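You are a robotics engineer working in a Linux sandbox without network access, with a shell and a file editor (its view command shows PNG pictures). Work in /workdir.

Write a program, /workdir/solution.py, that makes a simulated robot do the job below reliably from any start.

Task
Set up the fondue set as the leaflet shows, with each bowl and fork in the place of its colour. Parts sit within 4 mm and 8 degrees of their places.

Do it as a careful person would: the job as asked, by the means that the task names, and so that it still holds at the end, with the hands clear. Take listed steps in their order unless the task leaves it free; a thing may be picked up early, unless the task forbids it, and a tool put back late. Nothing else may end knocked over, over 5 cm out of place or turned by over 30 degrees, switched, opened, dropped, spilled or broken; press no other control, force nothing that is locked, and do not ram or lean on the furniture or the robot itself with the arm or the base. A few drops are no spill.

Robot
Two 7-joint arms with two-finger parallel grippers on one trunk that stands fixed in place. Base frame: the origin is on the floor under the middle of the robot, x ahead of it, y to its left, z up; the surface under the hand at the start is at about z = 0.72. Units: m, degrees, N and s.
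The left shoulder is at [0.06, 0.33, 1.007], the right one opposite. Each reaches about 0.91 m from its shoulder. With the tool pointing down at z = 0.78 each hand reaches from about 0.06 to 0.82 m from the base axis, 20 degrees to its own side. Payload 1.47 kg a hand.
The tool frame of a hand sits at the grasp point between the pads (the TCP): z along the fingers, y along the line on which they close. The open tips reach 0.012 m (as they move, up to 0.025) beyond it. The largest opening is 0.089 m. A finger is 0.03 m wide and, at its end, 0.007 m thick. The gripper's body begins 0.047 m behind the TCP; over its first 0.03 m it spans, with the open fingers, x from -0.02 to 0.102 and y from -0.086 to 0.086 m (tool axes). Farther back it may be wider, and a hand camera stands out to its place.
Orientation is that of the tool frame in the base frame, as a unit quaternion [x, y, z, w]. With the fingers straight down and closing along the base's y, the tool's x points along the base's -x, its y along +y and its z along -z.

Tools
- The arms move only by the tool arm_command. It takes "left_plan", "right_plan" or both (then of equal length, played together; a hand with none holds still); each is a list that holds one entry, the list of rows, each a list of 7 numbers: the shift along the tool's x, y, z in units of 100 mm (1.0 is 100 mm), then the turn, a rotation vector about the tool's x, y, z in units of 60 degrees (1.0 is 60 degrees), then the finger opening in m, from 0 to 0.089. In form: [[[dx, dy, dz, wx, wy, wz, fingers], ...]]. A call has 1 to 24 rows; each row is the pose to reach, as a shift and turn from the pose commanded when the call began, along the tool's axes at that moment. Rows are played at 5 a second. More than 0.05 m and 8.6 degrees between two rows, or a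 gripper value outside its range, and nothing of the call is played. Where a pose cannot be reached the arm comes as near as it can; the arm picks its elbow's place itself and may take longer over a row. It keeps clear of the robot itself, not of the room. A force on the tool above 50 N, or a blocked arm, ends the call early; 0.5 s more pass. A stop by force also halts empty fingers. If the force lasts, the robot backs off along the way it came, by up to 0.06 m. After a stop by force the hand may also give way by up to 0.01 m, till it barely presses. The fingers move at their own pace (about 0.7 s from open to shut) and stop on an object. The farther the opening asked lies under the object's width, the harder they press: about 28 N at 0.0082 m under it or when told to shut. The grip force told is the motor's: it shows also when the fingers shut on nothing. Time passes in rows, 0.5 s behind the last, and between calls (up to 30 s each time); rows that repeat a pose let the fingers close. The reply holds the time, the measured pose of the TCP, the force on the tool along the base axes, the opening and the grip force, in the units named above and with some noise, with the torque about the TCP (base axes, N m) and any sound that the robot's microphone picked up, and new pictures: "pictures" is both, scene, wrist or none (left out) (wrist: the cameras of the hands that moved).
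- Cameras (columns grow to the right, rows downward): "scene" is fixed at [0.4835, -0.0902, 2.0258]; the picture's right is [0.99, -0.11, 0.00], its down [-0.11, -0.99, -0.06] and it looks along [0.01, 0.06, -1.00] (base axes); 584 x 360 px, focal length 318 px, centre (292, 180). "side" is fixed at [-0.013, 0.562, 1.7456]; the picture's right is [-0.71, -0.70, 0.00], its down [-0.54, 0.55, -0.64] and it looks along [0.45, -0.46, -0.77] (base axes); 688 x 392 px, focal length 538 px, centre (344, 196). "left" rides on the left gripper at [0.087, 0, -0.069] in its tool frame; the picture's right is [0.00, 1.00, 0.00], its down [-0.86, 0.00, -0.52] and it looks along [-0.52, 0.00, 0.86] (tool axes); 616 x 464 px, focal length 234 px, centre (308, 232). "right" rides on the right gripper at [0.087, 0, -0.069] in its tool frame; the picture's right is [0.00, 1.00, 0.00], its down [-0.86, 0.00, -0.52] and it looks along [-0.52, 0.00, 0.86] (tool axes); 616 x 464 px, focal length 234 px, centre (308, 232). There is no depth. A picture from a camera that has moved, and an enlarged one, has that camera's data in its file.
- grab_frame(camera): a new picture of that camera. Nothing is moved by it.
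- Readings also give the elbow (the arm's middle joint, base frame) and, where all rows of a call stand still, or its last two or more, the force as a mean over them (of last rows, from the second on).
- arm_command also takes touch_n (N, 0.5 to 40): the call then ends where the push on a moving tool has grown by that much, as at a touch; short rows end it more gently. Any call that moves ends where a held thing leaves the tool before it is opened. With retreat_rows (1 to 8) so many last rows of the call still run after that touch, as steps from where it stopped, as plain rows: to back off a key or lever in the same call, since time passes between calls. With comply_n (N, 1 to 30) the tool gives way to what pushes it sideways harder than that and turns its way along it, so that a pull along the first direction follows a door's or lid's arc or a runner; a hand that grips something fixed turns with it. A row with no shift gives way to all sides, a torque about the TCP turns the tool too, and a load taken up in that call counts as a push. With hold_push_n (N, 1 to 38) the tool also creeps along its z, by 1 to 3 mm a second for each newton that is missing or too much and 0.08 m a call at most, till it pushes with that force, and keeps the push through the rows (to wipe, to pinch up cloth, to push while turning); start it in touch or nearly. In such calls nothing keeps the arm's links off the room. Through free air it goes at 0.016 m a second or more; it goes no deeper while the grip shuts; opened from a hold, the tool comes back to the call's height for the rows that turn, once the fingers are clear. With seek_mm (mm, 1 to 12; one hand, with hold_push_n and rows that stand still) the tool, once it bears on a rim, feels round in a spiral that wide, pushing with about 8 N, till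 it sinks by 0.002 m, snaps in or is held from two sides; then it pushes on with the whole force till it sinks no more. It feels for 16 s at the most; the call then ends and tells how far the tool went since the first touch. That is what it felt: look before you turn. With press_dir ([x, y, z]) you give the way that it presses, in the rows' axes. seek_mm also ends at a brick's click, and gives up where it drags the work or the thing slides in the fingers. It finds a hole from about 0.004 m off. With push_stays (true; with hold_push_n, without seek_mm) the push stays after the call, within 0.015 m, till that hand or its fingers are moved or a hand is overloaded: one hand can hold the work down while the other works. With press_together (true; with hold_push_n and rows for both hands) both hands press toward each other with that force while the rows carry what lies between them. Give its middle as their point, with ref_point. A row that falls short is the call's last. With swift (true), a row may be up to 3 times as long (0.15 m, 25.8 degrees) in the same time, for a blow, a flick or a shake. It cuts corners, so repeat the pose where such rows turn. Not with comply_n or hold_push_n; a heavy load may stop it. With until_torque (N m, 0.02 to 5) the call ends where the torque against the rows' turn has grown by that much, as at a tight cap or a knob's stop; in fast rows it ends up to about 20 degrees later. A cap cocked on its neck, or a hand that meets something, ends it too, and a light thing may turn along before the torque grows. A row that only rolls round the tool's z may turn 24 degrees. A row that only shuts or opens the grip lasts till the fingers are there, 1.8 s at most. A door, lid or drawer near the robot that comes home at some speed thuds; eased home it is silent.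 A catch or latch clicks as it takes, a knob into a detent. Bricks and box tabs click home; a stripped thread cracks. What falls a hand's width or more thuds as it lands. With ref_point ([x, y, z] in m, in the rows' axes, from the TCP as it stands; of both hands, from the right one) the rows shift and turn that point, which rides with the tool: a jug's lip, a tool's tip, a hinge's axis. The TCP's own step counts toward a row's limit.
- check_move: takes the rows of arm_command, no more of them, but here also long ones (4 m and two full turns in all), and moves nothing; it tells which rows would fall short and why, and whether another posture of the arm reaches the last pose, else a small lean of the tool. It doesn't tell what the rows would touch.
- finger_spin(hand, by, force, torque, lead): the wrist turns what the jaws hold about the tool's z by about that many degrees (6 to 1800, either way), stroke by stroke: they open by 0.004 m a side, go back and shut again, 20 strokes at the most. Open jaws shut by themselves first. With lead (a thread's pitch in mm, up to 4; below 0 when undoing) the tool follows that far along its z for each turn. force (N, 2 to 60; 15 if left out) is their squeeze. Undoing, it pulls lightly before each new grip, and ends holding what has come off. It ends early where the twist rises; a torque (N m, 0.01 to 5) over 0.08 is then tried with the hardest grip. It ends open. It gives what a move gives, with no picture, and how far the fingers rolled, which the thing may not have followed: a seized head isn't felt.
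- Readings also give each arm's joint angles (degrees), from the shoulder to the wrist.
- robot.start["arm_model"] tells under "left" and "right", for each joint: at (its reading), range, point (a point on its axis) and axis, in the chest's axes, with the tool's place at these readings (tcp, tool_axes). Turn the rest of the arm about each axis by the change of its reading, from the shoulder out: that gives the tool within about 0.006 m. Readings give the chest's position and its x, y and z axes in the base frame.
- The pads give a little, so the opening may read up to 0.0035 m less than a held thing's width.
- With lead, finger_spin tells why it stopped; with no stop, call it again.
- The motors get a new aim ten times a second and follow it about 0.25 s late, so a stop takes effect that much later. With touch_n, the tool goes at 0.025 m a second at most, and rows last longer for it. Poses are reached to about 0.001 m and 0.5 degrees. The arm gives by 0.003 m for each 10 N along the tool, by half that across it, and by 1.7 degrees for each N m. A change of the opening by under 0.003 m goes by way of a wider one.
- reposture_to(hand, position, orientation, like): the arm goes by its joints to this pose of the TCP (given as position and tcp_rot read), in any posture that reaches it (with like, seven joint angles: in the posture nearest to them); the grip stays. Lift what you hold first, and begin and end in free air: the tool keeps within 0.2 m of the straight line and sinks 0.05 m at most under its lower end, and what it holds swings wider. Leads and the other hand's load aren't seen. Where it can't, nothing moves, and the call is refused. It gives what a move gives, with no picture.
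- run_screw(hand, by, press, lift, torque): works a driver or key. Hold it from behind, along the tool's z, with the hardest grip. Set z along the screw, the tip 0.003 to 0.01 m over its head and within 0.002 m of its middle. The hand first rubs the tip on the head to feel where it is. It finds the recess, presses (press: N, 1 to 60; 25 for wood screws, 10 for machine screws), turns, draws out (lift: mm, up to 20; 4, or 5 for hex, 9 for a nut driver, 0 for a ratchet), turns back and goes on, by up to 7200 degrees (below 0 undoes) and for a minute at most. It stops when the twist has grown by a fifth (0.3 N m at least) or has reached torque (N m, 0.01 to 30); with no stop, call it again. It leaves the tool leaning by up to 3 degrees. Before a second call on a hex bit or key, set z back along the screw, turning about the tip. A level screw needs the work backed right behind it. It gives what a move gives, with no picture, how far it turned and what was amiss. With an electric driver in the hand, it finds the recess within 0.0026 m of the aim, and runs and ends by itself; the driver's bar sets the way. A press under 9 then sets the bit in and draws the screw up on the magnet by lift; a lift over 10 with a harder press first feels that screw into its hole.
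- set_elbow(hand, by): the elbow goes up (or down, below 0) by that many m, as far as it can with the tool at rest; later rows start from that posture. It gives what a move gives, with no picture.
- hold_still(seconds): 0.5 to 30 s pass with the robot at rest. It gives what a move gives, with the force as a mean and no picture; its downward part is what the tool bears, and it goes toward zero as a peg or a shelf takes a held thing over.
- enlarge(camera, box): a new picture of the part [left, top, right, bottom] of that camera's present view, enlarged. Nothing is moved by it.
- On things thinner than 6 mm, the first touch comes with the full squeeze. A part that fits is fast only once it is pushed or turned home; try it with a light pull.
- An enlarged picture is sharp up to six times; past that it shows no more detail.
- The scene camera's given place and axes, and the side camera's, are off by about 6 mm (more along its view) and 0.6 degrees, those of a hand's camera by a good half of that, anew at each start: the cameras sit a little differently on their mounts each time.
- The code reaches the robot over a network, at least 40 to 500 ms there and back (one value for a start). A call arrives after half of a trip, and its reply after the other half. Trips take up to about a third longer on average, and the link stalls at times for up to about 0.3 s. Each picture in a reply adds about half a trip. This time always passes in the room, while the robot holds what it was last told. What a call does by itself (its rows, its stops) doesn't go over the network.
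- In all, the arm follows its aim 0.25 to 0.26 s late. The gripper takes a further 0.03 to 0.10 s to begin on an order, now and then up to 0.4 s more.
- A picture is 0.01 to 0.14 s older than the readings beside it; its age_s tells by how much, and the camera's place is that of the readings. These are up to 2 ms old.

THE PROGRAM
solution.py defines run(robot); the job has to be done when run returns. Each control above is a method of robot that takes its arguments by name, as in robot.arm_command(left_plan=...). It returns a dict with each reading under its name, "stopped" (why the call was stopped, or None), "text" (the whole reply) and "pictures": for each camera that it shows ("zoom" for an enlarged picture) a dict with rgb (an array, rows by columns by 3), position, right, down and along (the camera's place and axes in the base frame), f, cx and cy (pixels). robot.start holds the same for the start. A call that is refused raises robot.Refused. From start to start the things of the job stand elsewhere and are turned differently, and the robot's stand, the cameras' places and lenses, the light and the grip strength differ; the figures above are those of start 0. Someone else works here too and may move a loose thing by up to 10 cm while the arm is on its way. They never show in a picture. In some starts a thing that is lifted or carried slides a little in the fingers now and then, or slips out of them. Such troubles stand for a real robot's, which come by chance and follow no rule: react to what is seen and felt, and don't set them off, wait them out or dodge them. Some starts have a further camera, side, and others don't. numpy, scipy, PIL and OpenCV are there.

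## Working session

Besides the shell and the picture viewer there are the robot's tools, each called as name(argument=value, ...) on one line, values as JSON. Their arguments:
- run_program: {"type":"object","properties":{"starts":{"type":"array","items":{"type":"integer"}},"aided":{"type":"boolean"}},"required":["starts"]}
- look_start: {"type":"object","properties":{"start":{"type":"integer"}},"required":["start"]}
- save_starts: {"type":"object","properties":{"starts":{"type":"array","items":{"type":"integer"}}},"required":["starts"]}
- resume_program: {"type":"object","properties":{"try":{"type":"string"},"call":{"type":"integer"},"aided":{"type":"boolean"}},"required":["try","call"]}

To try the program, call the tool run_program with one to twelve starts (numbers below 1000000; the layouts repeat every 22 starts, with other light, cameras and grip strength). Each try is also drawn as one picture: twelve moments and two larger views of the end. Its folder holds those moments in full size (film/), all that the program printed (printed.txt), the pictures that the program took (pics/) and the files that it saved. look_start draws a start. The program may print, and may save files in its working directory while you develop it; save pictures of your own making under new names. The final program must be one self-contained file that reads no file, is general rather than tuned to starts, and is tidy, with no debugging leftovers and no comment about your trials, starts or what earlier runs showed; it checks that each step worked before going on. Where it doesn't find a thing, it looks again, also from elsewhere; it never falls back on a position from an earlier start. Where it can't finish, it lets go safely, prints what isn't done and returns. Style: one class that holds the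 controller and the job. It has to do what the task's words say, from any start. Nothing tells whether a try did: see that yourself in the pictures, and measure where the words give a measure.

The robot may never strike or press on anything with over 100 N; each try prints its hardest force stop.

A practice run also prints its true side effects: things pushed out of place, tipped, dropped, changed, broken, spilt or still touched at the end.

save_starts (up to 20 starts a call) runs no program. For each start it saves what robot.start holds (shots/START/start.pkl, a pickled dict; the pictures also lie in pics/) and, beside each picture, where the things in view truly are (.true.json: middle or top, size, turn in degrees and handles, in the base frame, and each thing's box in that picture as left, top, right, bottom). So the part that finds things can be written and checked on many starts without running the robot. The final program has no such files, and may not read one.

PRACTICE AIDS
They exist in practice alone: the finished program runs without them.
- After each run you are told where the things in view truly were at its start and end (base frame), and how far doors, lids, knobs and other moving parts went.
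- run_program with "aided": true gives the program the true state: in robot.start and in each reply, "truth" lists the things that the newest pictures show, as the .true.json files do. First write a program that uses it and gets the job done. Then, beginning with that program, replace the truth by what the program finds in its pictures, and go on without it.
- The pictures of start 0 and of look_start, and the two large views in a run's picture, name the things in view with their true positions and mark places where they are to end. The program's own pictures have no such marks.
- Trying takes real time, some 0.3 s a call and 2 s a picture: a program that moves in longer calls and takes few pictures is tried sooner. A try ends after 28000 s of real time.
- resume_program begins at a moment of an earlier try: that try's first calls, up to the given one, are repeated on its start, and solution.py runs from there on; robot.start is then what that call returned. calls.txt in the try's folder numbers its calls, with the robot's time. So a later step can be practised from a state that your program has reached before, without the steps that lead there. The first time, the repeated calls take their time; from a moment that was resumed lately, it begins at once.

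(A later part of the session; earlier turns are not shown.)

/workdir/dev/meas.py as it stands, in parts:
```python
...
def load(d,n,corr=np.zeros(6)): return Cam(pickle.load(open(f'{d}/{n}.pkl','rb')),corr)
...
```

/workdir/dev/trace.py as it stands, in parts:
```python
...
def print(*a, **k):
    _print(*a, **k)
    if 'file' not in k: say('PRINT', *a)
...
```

```bash
cd /workdir && sed -n 361,690p src/f_job.py
```

```text
            views = [self.look_at(middle_of(thing), 0.19, swing=swing, lean=35) for swing in (-40, 40)]
            if self.accept(thing, refine(thing, views, self.known(thing), FLAT, reach=0.012), PLAIN):
                break
            if not self.find(thing):
                raise RuntimeError(f'the {thing.name} is not to be seen')
        return views

    def calibrate(self, views, centre, radius):
        """Finds the board roughly, then looks at it from all sides to correct the cameras' mounts and so the views.

        Tells whether the board then fits closely."""
        findings = locate(self.board, views, [], stances_of(self.board), np.array(centre), radius)
        if not findings or not self.accept(self.board, fittest(findings), 0.2):
            return False
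        close = [self.look_at(middle_of(self.board) - 0.03 * UP, 0.18, hand, swing, lean)
                 for hand in HANDS[::-1] for swing, lean in ((-75, 15), (0, 40), (75, 15))]
        mounts = dict(self.mounts)
        for reach, used in ((0.015, close), (0.006, views + close), (0.003, views + close)):
            fit(self.board, used, [], FLAT, reach, mounts=mounts)
            for view in views + close:
                view.camera = view.given @ mounts[view.hand]
        if refine(self.board, close, [], FLAT, reach=0.003).sure < 0.65:
            return False
        self.mounts = mounts
        return True

    def survey(self):
        """Looks the table over and finds all things."""
        for swing, lean, area in ((0, 15, AREAS['board']), (45, 30, AREAS['board']), (-45, 30, WHOLE_TABLE)):
            views = [self.look_at(spot, 0.25, hand, swing, lean) for hand in HANDS for spot in SURVEY[hand]]
            if self.calibrate(views, *area):
                break
        else:
            raise RuntimeError('the board is not to be seen')
        for thing in map(self.thing, ('leaflet', 'rack')):
            if not self.spot_standing(thing, views, *AREAS.get(thing.kind, WHOLE_TABLE)) and not self.find(thing):
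                raise RuntimeError(f'the {thing.name} is not to be seen')
        forks = apply(self.thing('rack').pose, np.array([0.05, 0, 0.06]))
        views += [self.look_at(forks, 0.19, swing=swing, lean=45) for swing in (-30, 30)]
        for part in sorted(self.parts, key=lambda part: -part.shape.reach):
            self.spot_standing(part, views, *WHOLE_TABLE)
        for part in self.parts:
            if part.pose is None:
                self.find(part)
        for part in self.known():
            spot = (*middle_of(part)[:2], TABLE)
            if part.kind in ('ring', 'pot', 'lid') and self.spot_standing(self.thing('tray'), views, spot, 0.2):
                break

    # ------------------------------------------------------------ choosing moves

    def goals_in(self, part, base, seat, spins):
        return [Record(base=base, seat=seat, spin=spin, depth=KINDS[part.kind].depth,
                       pose=self.seat_pose(base, seat, spin)) for spin in spins]

    def stops_for(self, part, seats):
        """Seats and flat spots where a part can wait to be gripped anew, in groups that serve the next move alike."""
        period, others = KINDS[part.kind].period, self.known(part)
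        for base, seat in seats:
            for spin in range(0, period or 1, 30):
                yield self.goals_in(part, base, seat, range(spin, spin + 360, period or 10))
        spots = self.vacated + [apply(thing.pose, np.array(spot) * MM) for thing in others
                                for spot in FLAT_SPOTS.get(thing.kind, ())]
        spots.sort(key=lambda spot: length(spot - (0.5, 0, TABLE)))
        stances = [(0, turn) for turn in range(0, period or 1, 30) if not part.shape.slender]
        stances += [(90, turn) for turn in range(0, 360, 30) if part.pose[2, 2] < 0.5]
        for tilt, turn in stances:
            places = [shifted(resting(part, tilt, turn, 0), spot) for spot in spots]
            free = [place for place in places
                    if free_room(apply(place, part.shape.skin) + 0.012 * UP, others, 0.011) >= 0.011]
            for place in free[:3]:
                yield [Record(base=None, depth=0.0, pose=place @ pose(angles=spin))
                       for spin in range(0, 360, 360 if period == 360 else 10)]

    def plan(self, part, straight=True):
        """The next move for a part: into its place, or to a stop on the way from which that is easier."""
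        hands = [self.load.hand] if self.load else sorted(HANDS, key=lambda hand: hand != self.active)
        shoulders, others = {hand: self.shoulders[hand] for hand in hands}, self.known(part)
        held, surcharge = self.load and self.load.grasp, surcharges(self.shoulders, self.spoilt)
        finals = self.goals_in(part, self.thing(part.carrier), part.seat, range(0, 360, KINDS[part.kind].period or 10))
        move = best_move(part, finals, shoulders, others, surcharge, held=held) if straight else None
        limit, makeshifts = move.cost if move else np.inf, []
        seats = [(base, seat) for base, seat in self.seats_for(part) if straight or seat != part.seat]
        for stops in self.stops_for(part, seats):
            if limit < 4:
                break
            first = best_move(part, stops, shoulders, others, surcharge, limit - 2.5, held)
            if first:
                parked = Record(**{**vars(part), 'pose': first.goal.pose, 'base': first.goal.base})
                second = best_move(parked, finals, self.shoulders, others, surcharge, limit - 2 - first.cost)
                makeshifts.append(first)
                if second:
                    move, limit = first, 2 + first.cost + second.cost
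        if not move and not makeshifts:
            if not self.load:
                self.lose(part)
            raise RuntimeError(f'no hand can bring the {part.name} to its place')
        return move or min(makeshifts, key=lambda first: first.cost - 10 * first.goal.pose[2, 2])

    # ------------------------------------------------------------ handling

    def above(self, part, grasp):
        """The tool's pose on its way to a grasp, with the fingertips well over the part."""
        tool = part.pose @ grasp.place
        tips = apply(tool, fingers(round(grasp.width / MM))[1])[:, 2].min()
        return shifted(tool, (skin_at(part)[:, 2].max() - tips + 0.03) * way_in(tool))

    def approach(self, part):
        """Brings an open hand over a part and measures it from there, till the chosen grasp holds good."""
        for _ in range(4):
            move, base, expected = self.plan(part), part.base, skin_at(part)
            self.openings[move.hand] = move.grasp.opening
            above = self.above(part, move.grasp)
            views = self.close_views(move.hand, part, [self.beside(move.hand, above), above])
            try:
                self.measure(part, views)
            except RuntimeError:
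                if base and base.kind not in KINDS:
                    self.check_furniture(base)
                raise
            if length(skin_at(part) - expected).max() < 0.012 and np.isfinite(crowding(
                    self.shoulders[move.hand], part.pose @ move.grasp.place, move.grasp.opening, self.known())):
                return move
        raise RuntimeError(f'the {part.name} cannot be measured')

    def pick(self, part, hand, grasp):
        """Grips a part from above it and lifts it."""
        target = part.pose @ grasp.place
        self.slide(hand, shifted(self.above(part, grasp), -0.02 * way_in(target)), 0.01, touch_n=4)
        self.slide(hand, target, 0.01, touch_n=4)
        if self.has_reached(hand, target, 0.0035):
            self.set_fingers(hand, 0)
        if abs(self.reading[f'{hand}_width'] - grasp.width) > min(0.0045, 0.6 * grasp.width):
            self.spoilt.append(target)
            self.set_fingers(hand, grasp.opening)
            self.slide(hand, self.above(part, grasp), 0.01, touch_n=15)
            raise RuntimeError(f'the grip on the {part.name} missed')
        grasp.place = grasp.place @ pose(between(target, self.tool(hand))[:3, 3] * [1, 0, 1])
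        if not part.shape.slender and part.pose[2, 3] < TABLE + 0.002 and part.pose[2, 2] > 0.999:
            self.vacated.append(np.r_[part.pose[:2, 3], TABLE])
        rise = HOVER + (KINDS[part.kind].depth if part.base else 0.02)
        self.load = Record(part=part, hand=hand, grasp=grasp, width=self.reading[f'{hand}_width'], rechecked=0)
        part.base, part.done = None, False
        if self.slide(hand, shifted(self.tool(hand), rise * UP), 0.01, touch_n=20):
            self.spoilt.append(target)
            self.slide(hand, target, 0.005, touch_n=4)
            self.let_go()
            raise RuntimeError(f'the {part.name} does not come free')

    def check_load(self):
        """Follows the held part with the tool, and notices when the fingers have lost it."""
        load = self.load
        load.part.pose = self.tool(load.hand) @ np.linalg.inv(load.grasp.place)
        if self.reading[f'{load.hand}_width'] < 0.4 * load.width:
            self.load = None
            self.lose(load.part)
            raise RuntimeError(f'the {load.part.name} slipped out of the fingers')

    def sight_in(self, goal, doubtful):
        """Measures the seat and the held part in one picture. Unless doubtful, the part has likely stayed fast."""
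        part, hand, grasp = self.load.part, self.load.hand, self.load.grasp
        view = self.view(hand, skin_at(part), circle(0.07, goal.pose[:3, 3] + goal.depth * UP, 0.01)[0])
        tool, others = view.body.pose, self.known(part)
        part.pose = tool @ np.linalg.inv(grasp.place)
        pads = pose(apply(tool, grasp.contact), 'z', heading(tool[:3, 1]) - 90)
        findings = [refine(part, [view], others, play, starts, reach, pads) for play, starts, reach in SLIPS]
        self.accept(part, fittest(findings) if doubtful else plainest(*findings), 0.3)
        grasp.place = between(part.pose, tool)
        if goal.base:
            furniture = self.board if goal.base.kind in KINDS else goal.base
            found = refine(furniture, [view], self.known(furniture), SHIFTED, reach=0.004)
            if not self.accept(furniture, found, 0.35) and not self.load.rechecked:
                raise RuntimeError(f'the {furniture.name} is not where it was')
            goal.pose = self.seat_pose(goal.base, goal.seat, goal.spin)

    def hover(self, goal, doubtful):
        """Brings the held part over its goal and corrects its place there. Tells whether it can go down from there."""
        hand, grasp, height = self.load.hand, self.load.grasp, (goal.depth + HOVER) * UP
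        for _ in range(3):
            if not self.has_reached(hand, shifted(goal.pose @ grasp.place, height), 0.005):
                self.travel(hand, shifted(goal.pose @ grasp.place, height))
            self.sight_in(goal, doubtful)
            seated, doubtful = goal.pose @ grasp.place, False
            if np.isinf(crowding(self.shoulders[hand], seated, grasp.width + ROOM / 2, self.obstacles())):
                break
            if self.has_reached(hand, shifted(seated, height), 0.006):
                return True
        return False

    def set_in(self, seated, depth):
        """Lowers the held part till it bears, and feels around if that is on the rim. Tells whether it went in."""
        hand = self.load.hand
        line_down = shifted(seated, (depth + 0.006) * UP)
        self.slide(hand, line_down, 0.01, touch_n=4)
        slack = np.clip(depth - 0.005, 0.003, 0.02) if depth else 0.01
        for spiral in (3, 5, None):
            line_down[2, 3] = seated[2, 3] - (0.007 if depth else 0.02)
            self.slide(hand, line_down, max(0.002, depth / 18), touch_n=4)
            line_down = self.tool(hand)
            if not (spiral and depth and 0.003 < line_down[2, 3] - seated[2, 3] < 0.02):
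                break
            if self.play(hand, [line_down] * 6, hold_push_n=4, seek_mm=spiral, press_dir=(-line_down[2, :3]).tolist()):
                slack = min(depth - 0.002, 0.02)
            line_down = self.tool(hand)
        short = line_down[2, 3] - seated[2, 3]
        if (short > -0.005 or not depth) and short < slack and angle(line_down[:3, 2], seated[:3, 2]) < 3:
            return True
        self.slide(hand, shifted(line_down, (depth + HOVER - short) * UP), 0.01, touch_n=20)
        return False

    def put(self, goal):
        """Sets the held part down at its goal, lets go and looks how it rests.

        The camera hardly sees a slender part turn between the pads, so after a miss such turns are tried."""
        part, hand, grasp = self.load.part, self.load.hand, self.load.grasp
        turn = np.degrees(0.006 / length(apply(grasp.place, grasp.contact)))
        for misses, turns in enumerate((0, 0, 1, -1, 2, -2, 3, -3) if part.shape.slender and goal.base else (0, 0)):
            if not self.hover(goal, doubtful=misses == 1):
                break
            place = twisted(grasp, turns * turn)
            if self.set_in(goal.pose @ place, goal.depth):
                grasp.place, part.pose = place, self.tool(hand) @ np.linalg.inv(place)
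                self.let_go()
                part.pose, part.base = goal.pose, goal.base
                self.measure(part, self.close_views(hand, part, [self.tool(hand), self.beside(hand, self.tool(hand))]))
                return
        self.spoilt.append(goal.pose @ grasp.place)
        raise RuntimeError(f'the {part.name} does not go where it should')

    def let_go(self):
        load, self.load = self.load, None
        self.set_fingers(load.hand, load.grasp.opening)
        self.slide(load.hand, self.above(load.part, load.grasp), 0.01, touch_n=15)

    # ------------------------------------------------------------ the whole job

    def set_up(self, part):
        """Tries to bring a part to its place, starting over after each setback. Gives the setbacks."""
        self.spoilt, setbacks = [], []
        for _ in range(20):
            try:
                if self.is_wound_up(self.active):
                    self.park(self.active)
                if self.bumped:
                    self.review()
                if self.load:
                    self.load.rechecked += 1
                    self.check_furniture(self.board)
                    self.put(self.plan(part, straight=self.load.rechecked % 2).goal)
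                elif part.pose is None and not self.find(part):
                    return [*setbacks, f'the {part.name} is not to be seen']
                else:
                    move = self.approach(part)
                    if not part.done:
                        self.pick(part, move.hand, move.grasp)
                        self.put(move.goal)
                if part.done and part.kind == 'fork':
                    self.measure_spin(part)
            except RuntimeError as setback:
                print(f'Setback: {setback}.')
                setbacks.append(str(setback))
            if part.done or len(setbacks) >= 4 and len(set(setbacks[-4:])) == 1:
                break
        return setbacks

    def review(self):
        """Looks at the board from two sides and measures again the parts that should sit on it uncovered."""
        views, self.bumped = self.check_furniture(self.board), False
        for part in self.parts:
            cover = KINDS[part.kind].cover
            if part.done and not (cover and self.thing(cover).done):
                try:
                    self.measure(part, views)
                except RuntimeError as setback:
                    print(f'Setback: {setback}.')

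    def stand_back(self):
        """Sets down what is still held and takes the hands clear."""
        try:
            if self.load:
                self.put(self.plan(self.load.part, straight=False).goal)
        except RuntimeError:
            if self.load:
                self.slide(self.load.hand, shifted(self.tool(self.load.hand), -0.3 * UP), 0.01, touch_n=4)
                self.let_go()
        if self.active:
            self.park(self.active)

    def next_part(self):
        """Of the parts in the leaflet's first open step, the one that has been given up least often.

        One that has been given up twice is left out if no later part would cover it."""
        to_do = [part for part in self.parts if not part.done and (part.given_up < 2 or KINDS[part.kind].cover)]
        return min((part for part in to_do if part.kind == to_do[0].kind), key=lambda part: part.given_up, default=None)

    def assemble(self):
        """Sets up part after part, and looks the board over after each setback and at the end."""
        for _ in range(3 * len(self.parts)):
            part = self.next_part()
            if not part or part.given_up == 2:
                break
            setbacks = self.set_up(part)
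            if not part.done:
                part.given_up += 1
                self.stand_back()
            if setbacks or not self.next_part():
                self.review()

    def work(self):
        try:
            for hand in HANDS[::-1]:
                self.reposture(hand, PARKING[hand])
            self.survey()
            self.assemble()
        except RuntimeError as trouble:
            print(f'Stopped: {trouble}.')
        try:
            self.stand_back()
        except RuntimeError as trouble:
            print(f'The hands may not be clear: {trouble}.')
        left_over = [part.name for part in self.parts if not part.done]
        print(f'Not done: {", ".join(left_over)}.' if left_over else 'The fondue set is set up.')


def run(robot):
    FondueSetter(robot).work()
```

```bash
cd /workdir && export OMP_NUM_THREADS=1 OPENBLAS_NUM_THREADS=1 && python - <<'E'
import pickle, numpy as np
D=pickle.load(open('/tmp/pb0.pkl','rb'))+pickle.load(open('/tmp/pb1.pkl','rb'))
print(len(D))
from collections import defaultdict
G=defaultdict(list)
for r in D: G[(r[2],r[3])].append(r)
for k in sorted(G):
    a=np.array([[x[4],x[5],x[6],x[7],x[8]] for x in G[k]])
    q=lambda c: ' '.join('%.2f'%v for v in np.percentile(a[:,c],[0,5,25,50]))
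    print(k,len(a),'| sure',q(0),'| paint',q(1),'| weighted',q(2),'| edge',q(3),'| need',a[0,4])
print()
for r in sorted(D,key=lambda r:r[4]):
    if not r[3] and r[4]<0.5: print(r[0],r[1],r[2],' '.join('%.2f'%v for v in r[4:9]),'%.1f mm'%(r[9]*1000))
E
cat /tmp/t267.py; cat dev/plain.py; cat src/a_head.py | sed -n 1,253p
```

```text
1237
('blue bowl', False) 5 | sure 0.00 0.00 0.00 0.20 | paint 0.00 0.00 0.00 0.21 | weighted 0.00 0.00 0.00 0.20 | edge 0.02 0.02 0.02 0.38 | need 0.4
('blue fork', False) 218 | sure 0.42 0.66 0.79 0.82 | paint 0.28 0.42 0.59 0.75 | weighted 0.37 0.45 0.59 0.74 | edge 0.66 0.77 0.81 0.83 | need 0.5
('blue fork', True) 64 | sure 0.39 0.48 0.54 0.58 | paint 0.57 0.67 0.81 0.87 | weighted 0.71 0.75 0.84 0.90 | edge 0.39 0.49 0.54 0.59 | need 0.5
('cup', False) 126 | sure 0.00 0.02 0.14 0.22 | paint 0.00 0.07 0.27 0.64 | weighted 0.00 0.09 0.27 0.64 | edge 0.03 0.11 0.21 0.31 | need 0.5
('cup', True) 3 | sure 0.60 0.60 0.60 0.61 | paint 0.59 0.59 0.61 0.62 | weighted 0.57 0.58 0.59 0.61 | edge 0.61 0.61 0.61 0.62 | need 0.5
('green bowl', False) 10 | sure 0.01 0.03 0.38 0.49 | paint 0.08 0.08 0.41 0.42 | weighted 0.07 0.07 0.40 0.42 | edge 0.06 0.07 0.29 0.40 | need 0.4
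('green fork', False) 203 | sure 0.52 0.70 0.75 0.79 | paint 0.39 0.56 0.67 0.73 | weighted 0.47 0.59 0.67 0.73 | edge 0.65 0.70 0.75 0.79 | need 0.5
('green fork', True) 60 | sure 0.44 0.49 0.53 0.56 | paint 0.59 0.62 0.75 0.81 | weighted 0.70 0.71 0.81 0.85 | edge 0.45 0.49 0.53 0.57 | need 0.5
('leg', False) 2 | sure 0.11 0.11 0.12 0.12 | paint 0.23 0.23 0.23 0.23 | weighted 0.22 0.22 0.23 0.24 | edge 0.15 0.15 0.15 0.15 | need 0.3
('leg', True) 8 | sure 0.50 0.51 0.53 0.55 | paint 0.81 0.82 0.86 0.91 | weighted 0.83 0.84 0.88 0.92 | edge 0.50 0.51 0.54 0.56 | need 0.3
('pot', False) 1 | sure 0.61 0.61 0.61 0.61 | paint 0.31 0.31 0.31 0.31 | weighted 0.33 0.33 0.33 0.33 | edge 0.58 0.58 0.58 0.58 | need 0.08
('red bowl', False) 3 | sure 0.00 0.04 0.21 0.41 | paint 0.00 0.05 0.27 0.54 | weighted 0.00 0.06 0.31 0.61 | edge 0.03 0.07 0.22 0.41 | need 0.4
('red fork', False) 195 | sure 0.42 0.61 0.74 0.78 | paint 0.30 0.42 0.62 0.71 | weighted 0.39 0.49 0.63 0.71 | edge 0.55 0.69 0.75 0.79 | need 0.5
('red fork', True) 60 | sure 0.32 0.48 0.52 0.55 | paint 0.36 0.47 0.65 0.76 | weighted 0.51 0.55 0.68 0.80 | edge 0.40 0.50 0.54 0.56 | need 0.5
('ring', False) 1 | sure 0.18 0.18 0.18 0.18 | paint 0.81 0.81 0.81 0.81 | weighted 0.80 0.80 0.80 0.80 | edge 0.18 0.18 0.18 0.18 | need 0.5
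('yellow bowl', False) 2 | sure 0.00 0.03 0.15 0.29 | paint 0.00 0.00 0.00 0.00 | weighted 0.00 0.00 0.00 0.00 | edge 0.00 0.00 0.01 0.01 | need 0.4
('yellow fork', False) 205 | sure 0.05 0.69 0.74 0.78 | paint 0.07 0.56 0.72 0.84 | weighted 0.09 0.60 0.73 0.84 | edge 0.19 0.69 0.74 0.78 | need 0.5
('yellow fork', True) 71 | sure 0.26 0.36 0.44 0.53 | paint 0.22 0.32 0.39 0.54 | weighted 0.18 0.26 0.36 0.54 | edge 0.44 0.49 0.53 0.58 | need 0.5

018_start106 164 blue bowl 0.00 0.00 0.00 0.02 0.40 13.8 mm
021_start206 226 red bowl 0.00 0.00 0.00 0.03 0.40 12.3 mm
020_start111 208 cup 0.00 0.00 0.00 0.16 0.50 0.0 mm
020_start111 291 cup 0.00 0.00 0.00 0.30 0.50 0.0 mm
020_start126 166 blue bowl 0.00 0.00 0.00 0.02 0.40 11.5 mm
020_start131 211 yellow bowl 0.00 0.01 0.01 0.02 0.40 12.0 mm
020_start111 918 cup 0.00 0.01 0.01 0.16 0.50 0.0 mm
020_start111 925 cup 0.01 0.02 0.02 0.12 0.50 0.0 mm
022_start228 188 green bowl 0.01 0.08 0.07 0.07 0.40 8.1 mm
020_start111 329 cup 0.02 0.08 0.06 0.14 0.50 0.0 mm
020_start111 1052 cup 0.02 0.12 0.15 0.09 0.50 0.0 mm
020_start111 1044 cup 0.02 0.07 0.09 0.16 0.50 0.0 mm
020_start111 505 cup 0.03 0.95 0.91 0.03 0.50 0.0 mm
020_start111 232 cup 0.03 0.07 0.10 0.20 0.50 0.0 mm
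020_start111 681 cup 0.03 0.20 0.20 0.08 0.50 0.0 mm
020_start111 689 cup 0.04 0.15 0.19 0.13 0.50 0.0 mm
020_start111 1083 cup 0.04 0.06 0.05 0.36 0.50 0.0 mm
021_start205 361 yellow fork 0.05 0.07 0.09 0.36 0.50 0.0 mm
021_start204 188 green bowl 0.06 0.41 0.43 0.06 0.40 14.6 mm
020_start111 529 cup 0.06 0.19 0.15 0.16 0.50 0.0 mm
021_start205 367 yellow fork 0.07 0.09 0.09 0.36 0.50 0.0 mm
020_start111 177 cup 0.08 0.18 0.14 0.22 0.50 0.0 mm
020_start111 468 cup 0.08 0.95 0.95 0.08 0.50 0.0 mm
021_start205 350 yellow fork 0.08 0.22 0.16 0.19 0.50 3.9 mm
020_start111 879 cup 0.09 0.24 0.17 0.17 0.50 0.0 mm
020_start111 815 cup 0.09 0.82 0.83 0.09 0.50 0.0 mm
020_start111 722 cup 0.09 0.12 0.11 0.39 0.50 0.0 mm
020_start111 710 cup 0.09 0.12 0.11 0.40 0.50 0.0 mm
020_start111 1077 cup 0.09 0.13 0.13 0.35 0.50 0.0 mm
020_start111 357 cup 0.10 0.12 0.11 0.40 0.50 0.0 mm
020_start111 1105 cup 0.10 0.16 0.16 0.32 0.50 0.0 mm
020_start111 1031 cup 0.11 0.99 1.00 0.11 0.50 0.0 mm
020_start111 123 cup 0.11 0.85 0.83 0.11 0.50 0.0 mm
020_start111 393 cup 0.11 0.16 0.15 0.35 0.50 0.0 mm
023_start238 139 leg 0.11 0.23 0.25 0.15 0.30 0.0 mm
020_start111 110 cup 0.12 0.43 0.43 0.13 0.50 0.0 mm
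020_start111 1024 cup 0.12 0.78 0.79 0.12 0.50 0.0 mm
020_start111 1098 cup 0.12 0.20 0.26 0.30 0.50 0.0 mm
020_start111 541 cup 0.12 0.26 0.28 0.23 0.50 0.0 mm
023_start238 147 leg 0.12 0.24 0.22 0.16 0.30 0.0 mm
020_start111 518 cup 0.12 0.28 0.27 0.22 0.50 0.0 mm
020_start111 363 cup 0.14 0.17 0.17 0.40 0.50 0.0 mm
020_start111 1071 cup 0.14 0.19 0.18 0.38 0.50 0.0 mm
020_start111 990 cup 0.14 0.93 0.93 0.14 0.50 0.0 mm
020_start111 634 cup 0.15 0.20 0.23 0.37 0.50 0.0 mm
020_start111 870 cup 0.15 0.19 0.28 0.39 0.50 0.0 mm
020_start111 716 cup 0.15 0.19 0.18 0.40 0.50 0.0 mm
020_start111 742 cup 0.15 0.18 0.16 0.42 0.50 0.0 mm
020_start111 379 cup 0.15 0.35 0.26 0.22 0.50 0.0 mm
020_start111 498 cup 0.16 0.22 0.23 0.35 0.50 0.0 mm
020_start111 277 cup 0.16 0.80 0.73 0.16 0.50 0.0 mm
020_start111 750 cup 0.17 0.42 0.43 0.20 0.50 0.0 mm
020_start111 389 cup 0.17 0.24 0.25 0.35 0.50 0.0 mm
020_start111 1061 cup 0.17 0.48 0.51 0.18 0.50 0.0 mm
020_start111 215 cup 0.17 0.71 0.81 0.18 0.50 0.0 mm
020_start111 787 cup 0.18 0.31 0.32 0.29 0.50 0.0 mm
020_start111 700 cup 0.18 0.46 0.46 0.19 0.50 0.0 mm
021_start202 177 ring 0.18 0.81 0.80 0.18 0.50 14.9 mm
020_start111 397 cup 0.18 0.25 0.16 0.37 0.50 0.0 mm
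020_start111 1114 cup 0.18 0.29 0.28 0.32 0.50 0.0 mm
020_start111 88 cup 0.19 0.69 0.70 0.19 0.50 0.0 mm
020_start111 591 cup 0.19 0.69 0.60 0.19 0.50 0.0 mm
020_start111 801 cup 0.19 0.69 0.72 0.19 0.50 0.0 mm
020_start111 643 cup 0.20 0.81 0.78 0.20 0.50 0.0 mm
/018_start97 176 blue bowl 0.20 0.21 0.20 0.38 0.40 0.8 mm
020_start111 1110 cup 0.20 0.25 0.16 0.41 0.50 0.0 mm
020_start111 224 cup 0.20 0.43 0.43 0.24 0.50 0.0 mm
020_start111 746 cup 0.21 0.30 0.29 0.34 0.50 0.0 mm
020_start111 339 cup 0.21 0.51 0.52 0.21 0.50 0.0 mm
020_start111 835 cup 0.21 0.69 0.73 0.21 0.50 0.0 mm
020_start111 454 cup 0.21 0.78 0.84 0.21 0.50 0.0 mm
020_start111 256 cup 0.21 1.00 1.00 0.21 0.50 0.0 mm
020_start111 440 cup 0.21 1.00 1.00 0.21 0.50 0.0 mm
020_start111 661 cup 0.21 0.66 0.79 0.21 0.50 0.0 mm
020_start111 828 cup 0.22 0.77 0.84 0.22 0.50 0.0 mm
020_start111 283 cup 0.22 0.76 0.78 0.22 0.50 0.0 mm
020_start111 584 cup 0.22 0.79 0.83 0.22 0.50 0.0 mm
020_start111 962 cup 0.22 0.74 0.72 0.22 0.50 0.0 mm
020_start111 996 cup 0.22 0.73 0.71 0.22 0.50 0.0 mm
020_start111 1090 cup 0.23 0.36 0.45 0.31 0.50 0.0 mm
020_start111 736 cup 0.23 0.40 0.35 0.29 0.50 0.0 mm
020_start111 732 cup 0.23 0.48 0.39 0.24 0.50 0.0 mm
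020_start111 302 cup 0.25 0.87 0.87 0.25 0.50 0.0 mm
020_start111 864 cup 0.25 0.85 0.85 0.27 0.50 0.0 mm
020_start111 1094 cup 0.26 0.44 0.43 0.29 0.50 0.0 mm
020_start111 475 cup 0.26 0.62 0.62 0.26 0.50 0.0 mm
020_start111 82 cup 0.26 0.70 0.72 0.26 0.50 0.0 mm
020_start111 951 cup 0.26 0.60 0.71 0.26 0.50 0.0 mm
020_start111 613 cup 0.26 0.72 0.75 0.26 0.50 0.0 mm
020_start111 600 cup 0.27 0.73 0.77 0.27 0.50 0.0 mm
020_start111 628 cup 0.27 0.93 0.95 0.27 0.50 0.0 mm
020_start111 728 cup 0.28 0.37 0.45 0.38 0.50 0.0 mm
020_start111 369 cup 0.28 0.40 0.40 0.34 0.50 0.0 mm
020_start111 414 cup 0.28 0.30 0.36 0.47 0.50 0.0 mm
020_start111 144 cup 0.28 0.84 0.84 0.28 0.50 0.0 mm
020_start111 934 cup 0.28 0.74 0.77 0.28 0.50 0.0 mm
020_start111 62 cup 0.28 0.33 0.41 0.43 0.50 0.0 mm
020_start111 655 cup 0.29 0.82 0.83 0.29 0.50 0.0 mm
020_start111 775 cup 0.29 0.31 0.37 0.47 0.50 0.0 mm
020_start111 984 cup 0.29 0.63 0.61 0.29 0.50 0.0 mm
020_start111 245 cup 0.30 0.36 0.33 0.43 0.50 0.0 mm
020_start111 383 cup 0.31 0.41 0.34 0.38 0.50 0.0 mm
020_start111 159 cup 0.31 0.41 0.28 0.40 0.50 0.0 mm
020_start111 434 cup 0.32 0.70 0.71 0.33 0.50 0.0 mm
020_start111 136 cup 0.32 0.62 0.63 0.33 0.50 0.0 mm
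020_start111 74 cup 0.32 0.88 0.88 0.32 0.50 0.0 mm
020_start111 271 cup 0.33 0.57 0.58 0.33 0.50 0.0 mm
020_start111 977 cup 0.33 0.73 0.64 0.33 0.50 0.0 mm
020_start111 795 cup 0.33 0.69 0.72 0.33 0.50 0.0 mm
022_start221 154 blue bowl 0.33 0.34 0.36 0.39 0.40 1.1 mm
020_start111 446 cup 0.33 0.93 0.92 0.33 0.50 0.0 mm
020_start111 481 cup 0.34 0.84 0.82 0.34 0.50 0.0 mm
020_start111 68 cup 0.34 0.85 0.88 0.34 0.50 0.0 mm
020_start111 103 cup 0.34 0.84 0.86 0.34 0.50 0.0 mm
020_start111 822 cup 0.35 0.90 0.89 0.35 0.50 0.0 mm
020_start111 375 cup 0.35 0.47 0.47 0.37 0.50 0.0 mm
020_start111 969 cup 0.35 0.70 0.67 0.36 0.50 0.0 mm
020_start111 767 cup 0.35 0.92 0.89 0.35 0.50 0.0 mm
020_start111 264 cup 0.35 0.44 0.43 0.41 0.50 0.0 mm
020_start111 781 cup 0.36 0.92 0.90 0.36 0.50 0.0 mm
020_start111 54 cup 0.36 0.86 0.87 0.36 0.50 0.0 mm
020_start111 461 cup 0.36 0.89 0.87 0.36 0.50 0.0 mm
020_start111 130 cup 0.36 0.84 0.87 0.36 0.50 0.0 mm
020_start111 94 cup 0.36 0.86 0.89 0.36 0.50 0.0 mm
020_start111 420 cup 0.37 0.93 0.90 0.37 0.50 0.0 mm
/018_start98 197 green bowl 0.38 0.41 0.40 0.40 0.40 0.4 mm
022_start220 191 green bowl 0.39 0.41 0.41 0.39 0.40 1.1 mm
020_start111 316 cup 0.39 0.60 0.54 0.39 0.50 0.0 mm
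020_start111 426 cup 0.40 0.86 0.83 0.40 0.50 0.0 mm
020_start111 347 cup 0.41 0.67 0.75 0.41 0.50 0.0 mm
022_start221 277 red bowl 0.41 0.76 0.74 0.41 0.40 0.0 mm
023_start230 241 blue fork 0.42 0.28 0.37 0.75 0.50 0.8 mm
022_start217 52 green bowl 0.42 0.09 0.07 0.26 0.40 0.0 mm
023_start233 322 red fork 0.42 0.30 0.39 0.70 0.50 0.7 mm
020_start111 406 cup 0.43 0.81 0.81 0.44 0.50 0.0 mm
020_start111 807 cup 0.43 0.98 0.96 0.44 0.50 0.0 mm
021_start201 361 red fork 0.43 0.31 0.42 0.70 0.50 1.0 mm
023_start230 261 blue fork 0.44 0.29 0.38 0.74 0.50 0.7 mm
020_start111 841 cup 0.44 0.99 0.99 0.45 0.50 0.0 mm
020_start111 152 cup 0.45 0.84 0.84 0.49 0.50 0.0 mm
022_start215 280 blue fork 0.48 0.31 0.38 0.78 0.50 1.1 mm
023_start236 321 red fork 0.49 0.34 0.40 0.73 0.50 1.6 mm
/018_start90 298 red fork 0.50 0.34 0.44 0.74 0.50 0.6 mm
src=open('/workdir/dev/plain.py').read(); exec(src[:src.index("if __name__")])
J,fs,mk=plain_views('028_start267')
views=[mk(f,h) for f,h in zip(fs,['right']*4+['left']*3)]
for t in map(J.thing,('leaflet','rack')): assert J.spot_standing(t,views,*AREAS.get(t.kind,WHOLE_TABLE))
rack=J.thing('rack'); fork=J.thing('red fork'); fork.base=rack
fork.pose=J.seat_pose(rack,(120,-25,26)); print(middle_of(fork)); ims=[]
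for a in (90,98,106):
    V=[mk(f,'left',0.027) for f in fs[a:a+2]]; O=J.known(fork); f=settle(fork,V,O)
    print(a,f'sure {f.sure:.2f}',middle_of(f).round(4),'paint',[round(paint_share(f,[v],O),2) for v in V],'support',[support(f,[v],O).round(1) for v in V])
    for v in V:
        P=project(v,surface(f,v.camera[:3,3],[v.body,*O])); P=np.round(P[within(v,P)]).astype(int); H=cv2.cvtColor(np.float32(v.rgb),cv2.COLOR_RGB2HSV)[P[:,1],P[:,0]]
        print('   hue',np.percentile(wrapped(H[:,0]),[5,25,50,75,95]).round(),'sat',np.percentile(H[:,1],[5,50,95]).round(2), 'bg hue',np.percentile(cv2.cvtColor(np.float32(v.rgb),cv2.COLOR_RGB2HSV)[:150,:,0],[1,5,50]).round(),'f',round(v.f))
        if a==90: ims+=[draw(v,[f],1),np.uint8(v.paints['red'][...,None]*v.rgb)]
save(np.vstack([np.hstack(ims[:2]),np.hstack(ims[2:])]))
exec(open('/workdir/dev/lib.py').read())
def plain_views(run):
    d=ROOT+f'runs/{run}/pics/'; fs=sorted(glob.glob(d+'*_zoom.png'),key=lambda f:int(os.path.basename(f).split('_')[0]))
    S=pickle.load(open(ROOT+'shots/0/start.pkl','rb')); J=FondueSetter(Record(start=S,Refused=KeyError))
    def mk(f,hand,width=0.089):
        p=json.load(open(f[:-4]+'.json')); p['rgb']=np.ascontiguousarray(cv2.imread(f)[...,::-1])
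        v=make_view(p,hand,body_of(camera_pose(p)@np.linalg.inv(J.cameras[hand]),width)); v.rgb=p['rgb']; v.camera=v.given@J.mounts[hand]; return v
    views=[mk(f,h) for f,h in zip(fs,['right']*4+['left']*3)]; close=iter([mk(f,h) for f,h in zip(fs[7:],['left']*3+['right']*3)])
    J.look_at=lambda *a,**k: next(close); assert J.calibrate(views,*AREAS['board'])
    return J,fs,mk
if __name__=='__main__':
    J,fs,mk=plain_views('025_start247')
    for p in J.parts:
        p.base=J.thing(p.carrier); p.pose=J.seat_pose(p.base,p.seat); p.done=True
    lid=J.thing('lid'); seat=lid.pose
    for V in ([mk(f,'right',0.04) for f in fs[-4:-2]],[mk(f,'right') for f in fs[-2:]]):
        lid.pose=seat; O=J.known(lid)
        for n,f in (('RESTING',refine(lid,V,O,RESTING)),('LEVEL',refine(lid,V,O,LEVEL)),('LOOSE',refine(lid,V,O,LOOSE,LEANING)),('settle',settle(lid,V,O))):
            print(n,f'sure {f.sure:.2f} ev {f.evidence:.1f}',middle_of(f).round(4),np.round(np.array(misplacement(f,seat))*[1000,1,1],1))
"""Sets up the fondue set as its leaflet shows.

Every thing is known by its shape. The hand cameras find the things by fitting their outlines to the
edges in the pictures; grasps and paths are planned against those shapes. Each part is measured again
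before it is gripped, while it is held and after it is let go.

Poses are 4 x 4 matrices in the base frame. Shapes are written in mm, all else is in m and degrees.
"""
import contextlib
import functools
import itertools
from types import SimpleNamespace as Record

import cv2
import numpy as np
from scipy.spatial.distance import cdist
from scipy.spatial.transform import Rotation

MM = 0.001
TABLE = 0.72
UP = np.array([0.0, 0.0, 1.0])
HANDS = ('right', 'left')
WIDEST = 0.089


# ---------------------------------------------------------------- poses

def pose(at=(0, 0, 0), axes='z', angles=0.0):
    """The pose at a point, turned by Euler angles."""
    result = np.eye(4)
    result[:3, :3] = Rotation.from_euler(axes, angles, degrees=True).as_matrix()
    result[:3, 3] = at
    return result


def nudge(change):
    """The pose made of a shift and a rotation vector in radians."""
    result = np.eye(4)
    result[:3, :3] = cv2.Rodrigues(np.array(change[3:], float))[0]
    result[:3, 3] = change[:3]
    return result


def shifted(place, by):
    result = np.array(place)
    result[..., :3, 3] += by
    return result


def apply(place, points):
    return points @ place[:3, :3].T + place[:3, 3]


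def unapply(place, points):
    return (points - place[:3, 3]) @ place[:3, :3]


def between(first, second):
    """The second pose in the axes of the first."""
    return np.linalg.inv(first) @ second


def length(vectors):
    return np.sqrt(np.einsum('...i,...i', vectors, vectors))


def unit(vectors):
    return vectors / np.maximum(length(vectors), 1e-12)[..., None]


def grid(xs, ys, zs):
    """All points with these coordinates."""
    return np.stack(np.meshgrid(xs, ys, zs), -1).reshape(-1, 3)


def angle(first, second):
    return np.degrees(np.arccos(np.clip(np.einsum('...i,...i', unit(first), unit(second)), -1, 1)))


def turn_of(place):
    return np.degrees(Rotation.from_matrix(place[:3, :3]).as_rotvec())


def heading(vectors):
    return np.degrees(np.arctan2(vectors[..., 1], vectors[..., 0]))


def wrapped(degrees, period=360):
    return (degrees + period / 2) % period - period / 2


def tool_pose(coordinates):
    """Tool poses from x, y, z, the heading of the camera's side, the fingers' lean to that side and their roll."""
    coordinates = np.asarray(coordinates, float)
    result = np.zeros(coordinates.shape[:-1] + (4, 4))
    turn = Rotation.from_euler('ZXY', coordinates[..., [3, 5, 4]] * [1, 1, -1], degrees=True)
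    result[..., :3, :3] = turn.as_matrix() * [1, -1, -1]
    result[..., :3, 3] = coordinates[..., :3]
    result[..., 3, 3] = 1
    return result


def coordinates_of(tool):
    swing, roll, lean = Rotation.from_matrix(tool[:3, :3] * [1, -1, -1]).as_euler('ZXY', degrees=True)
    return np.r_[tool[:3, 3], swing, -lean, roll]


def glide(start, end, step=0.03):
    """Poses on the straight way from one pose to another, without the first."""
    turn = np.radians(turn_of(between(start, end)))
    shift = end[:3, 3] - start[:3, 3]
    count = int(max(1, np.ceil(length(shift) / step), np.ceil(np.degrees(length(turn)) / 7)))
    return [shifted(start @ nudge(np.r_[0, 0, 0, turn * part]), shift * part)
            for part in np.arange(1, count + 1) / count]


# ---------------------------------------------------------------- solids

def block(low, high, corner=0, place=np.eye(4)):
    """A box between two corners; its upright edges are rounded by corner."""
    low, high = np.minimum(low, high) * MM, np.maximum(low, high) * MM
    half = (high - low) / 2
    return Record(place=place @ pose((low + high) / 2), half=half, reach=length(half), corner=corner * MM, profile=None)


def turned(profile, place=np.eye(4)):
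    """A solid of revolution about z from its (radius, height) outline, which runs outward from below."""
    profile = np.array(profile, float) * MM
    middle = (profile[:, 1].min() + profile[:, 1].max()) / 2
    profile[:, 1] -= middle
    half = profile.max(axis=0)[[0, 0, 1]]
    cell, border = 0.2 * MM, 30 * MM
    corner = np.array([-half[0] - border, -half[2] - border])
    columns, rows = np.ceil(-2 * corner / cell).astype(int)
    inside = np.zeros((rows, columns), np.uint8)
    for side in (1, -1):
        cv2.fillPoly(inside, [np.round((profile * [side, 1] - corner) / cell).astype(np.int32)], 1)
    field = cv2.distanceTransform(1 - inside, cv2.DIST_L2, 5) - cv2.distanceTransform(inside, cv2.DIST_L2, 5)
    return Record(place=place @ pose((0, 0, middle)), half=half, reach=np.hypot(half[0], half[2]), profile=profile,
                  field=(field + 1) * cell, cell=cell, origin=corner)


def rod(radius, height, place=np.eye(4)):
    return turned([(0, 0), (radius, 0), (radius, height), (0, height)], place)


def distance_to(solid, points):
    """Signed distances of points, given in the solid's own axes."""
    if solid.profile is None:
        beyond = np.abs(points) - solid.half
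        return length(np.maximum(beyond, 0)) + np.minimum(beyond.max(axis=-1), 0)
    cells = (np.stack([np.hypot(points[..., 0], points[..., 1]), points[..., 2]], -1) - solid.origin) / solid.cell
    within = np.clip(cells, 0, np.array(solid.field.shape[::-1]) - 1)
    index = (within + 0.5).astype(int)
    return solid.field[index[..., 1], index[..., 0]] + length(cells - within) * solid.cell


def hides(solid, points, eye, margin):
    """Which of the points the solid, grown by the margin, hides from the eye; all in the solid's own axes."""
    rays = eye - points
    with np.errstate(divide='ignore', invalid='ignore'):
        low, high = (-solid.half - margin - points) / rays, (solid.half + margin - points) / rays
    enter = np.maximum(np.fmin(low, high).max(axis=1), 0)
    leave = np.minimum(np.fmax(low, high).min(axis=1), 1)
    hit = enter < leave
    if solid.profile is not None and hit.any():
        steps = np.linspace(enter[hit], leave[hit], 40, axis=1)
        hit[hit] = (distance_to(solid, points[hit, None] + steps[..., None] * rays[hit, None]) < margin).any(axis=1)
    return hit


def circle(radius, centre, spacing):
    """Points of a level circle with their tangents."""
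    turns = np.linspace(0, 2 * np.pi, max(12, int(2 * np.pi * radius / spacing)), endpoint=False)
    outward = np.c_[np.cos(turns), np.sin(turns), 0 * turns]
    return outward * radius + centre, np.cross(UP, outward)


def line(start, end, spacing):
    """Points of a line with their tangents."""
    count = int(round(length(end - start) / spacing))
    parts = (np.arange(count) + 0.5) / max(count, 1)
    return start + parts[:, None] * (end - start), np.tile(unit(end - start), (count, 1))


def edges_of(solid, eye, spacing):
    """The creases and contours of a solid as seen from the eye, as pieces of points and tangents."""
    if solid.profile is None:
        for axis, first, second in itertools.product(range(2 if solid.corner else 3), (-1, 1), (-1, 1)):
            along = np.eye(3)[axis] * (solid.half[axis] - solid.corner)
            middle = np.roll([0, first, second], axis) * solid.half
            yield line(middle - along, middle + along, spacing)
        return
    corners = solid.profile
    sides = np.roll(corners, -1, axis=0) - corners
    normals = unit(sides[:, ::-1] * [1, -1])
    for (radius, height), side, normal, earlier in zip(corners, sides, normals, np.roll(normals, 1, axis=0)):
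        if radius > 0:
            points, tangents = circle(radius, UP * height, spacing)
            facing = [np.einsum('ij,ij->i', np.c_[points[:, :2] / radius * n[0], np.full(len(points), n[1])],
                                eye - points) > 0 for n in (earlier, normal)]
            convex = earlier[0] * normal[1] - earlier[1] * normal[0] > 0
            shown = (facing[0] != facing[1]) & convex | facing[0] & facing[1] & (angle(earlier, normal) > 70)
            yield points[shown], tangents[shown]
        if normal[0] > 0.1:
            cosine = (radius - normal[1] * (eye[2] - height) / normal[0]) / max(np.hypot(*eye[:2]), 1e-9)
            for turn in np.arccos(cosine) * np.array([-1, 1]) + np.arctan2(eye[1], eye[0]) if abs(cosine) < 1 else ():
                plane = np.array([[np.cos(turn), np.sin(turn), 0], UP])
                yield line(np.array([radius, height]) @ plane, (np.array([radius, height]) + side) @ plane, spacing)


def skin_of(solid, spacing):
    """Points spread over the surface of a solid, in the axes of the thing that it belongs to."""
    if solid.profile is None:
        ticks = [np.linspace(-half, half, int(np.ceil(2 * half / spacing)) + 1) for half in solid.half]
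        points = grid(*ticks)
        return apply(solid.place, points[np.isclose(np.abs(points), solid.half).any(axis=1)])
    rings = [corner for start, end in zip(solid.profile[:-1], solid.profile[1:])
             for corner in np.linspace(start, end, int(np.ceil(length(end - start) / spacing)), endpoint=False)]
    points = np.vstack([circle(radius, UP * height, spacing)[0] for radius, height in rings if radius])
    return apply(solid.place, points)


def shape(*solids, holes=(), lines=(), painted=0.5, bare=-1):
    """A thing's shape: its solids, its holes' rims as (x, y, z, radius) and the lines drawn on it.

    Above the height bare, at least the painted share of what shows has the thing's colour."""
    skin = np.vstack([skin_of(solid, min(0.012, max(0.005, solid.reach / 8))) for solid in solids])
    middle, coat = (skin.min(axis=0) + skin.max(axis=0)) / 2, skin[skin[:, 2] > bare * MM]
    thickness = np.median(np.ptp(skin, axis=0))
    return Record(solids=solids, drawn=solids, holes=np.reshape(holes, (-1, 4)) * MM,
                  lines=np.reshape(lines, (-1, 2, 3)) * MM, painted=painted, coat=coat[::len(coat) // 150 + 1],
                  skin=skin, middle=middle, reach=length(skin - middle).max(), radius=length(skin[:, :2]).max(),
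                  thickness=thickness, slender=thickness < 0.02)


def off_axis(whole):
    """A round shape of which only that shows which is off its axis."""
    return Record(**{**vars(whole), 'drawn': whole.solids[1:], 'holes': whole.holes[whole.holes[:, :2].any(axis=1)],
                     'coat': skin_of(whole.solids[-1], 0.008), 'painted': 0.5})


def placed(thing, place):
    """A copy of a thing at another pose."""
    return Record(**{**vars(thing), 'pose': place})


def middle_of(thing):
    return apply(thing.pose, thing.shape.middle)


def skin_at(thing):
    return apply(thing.pose, thing.shape.skin)
```

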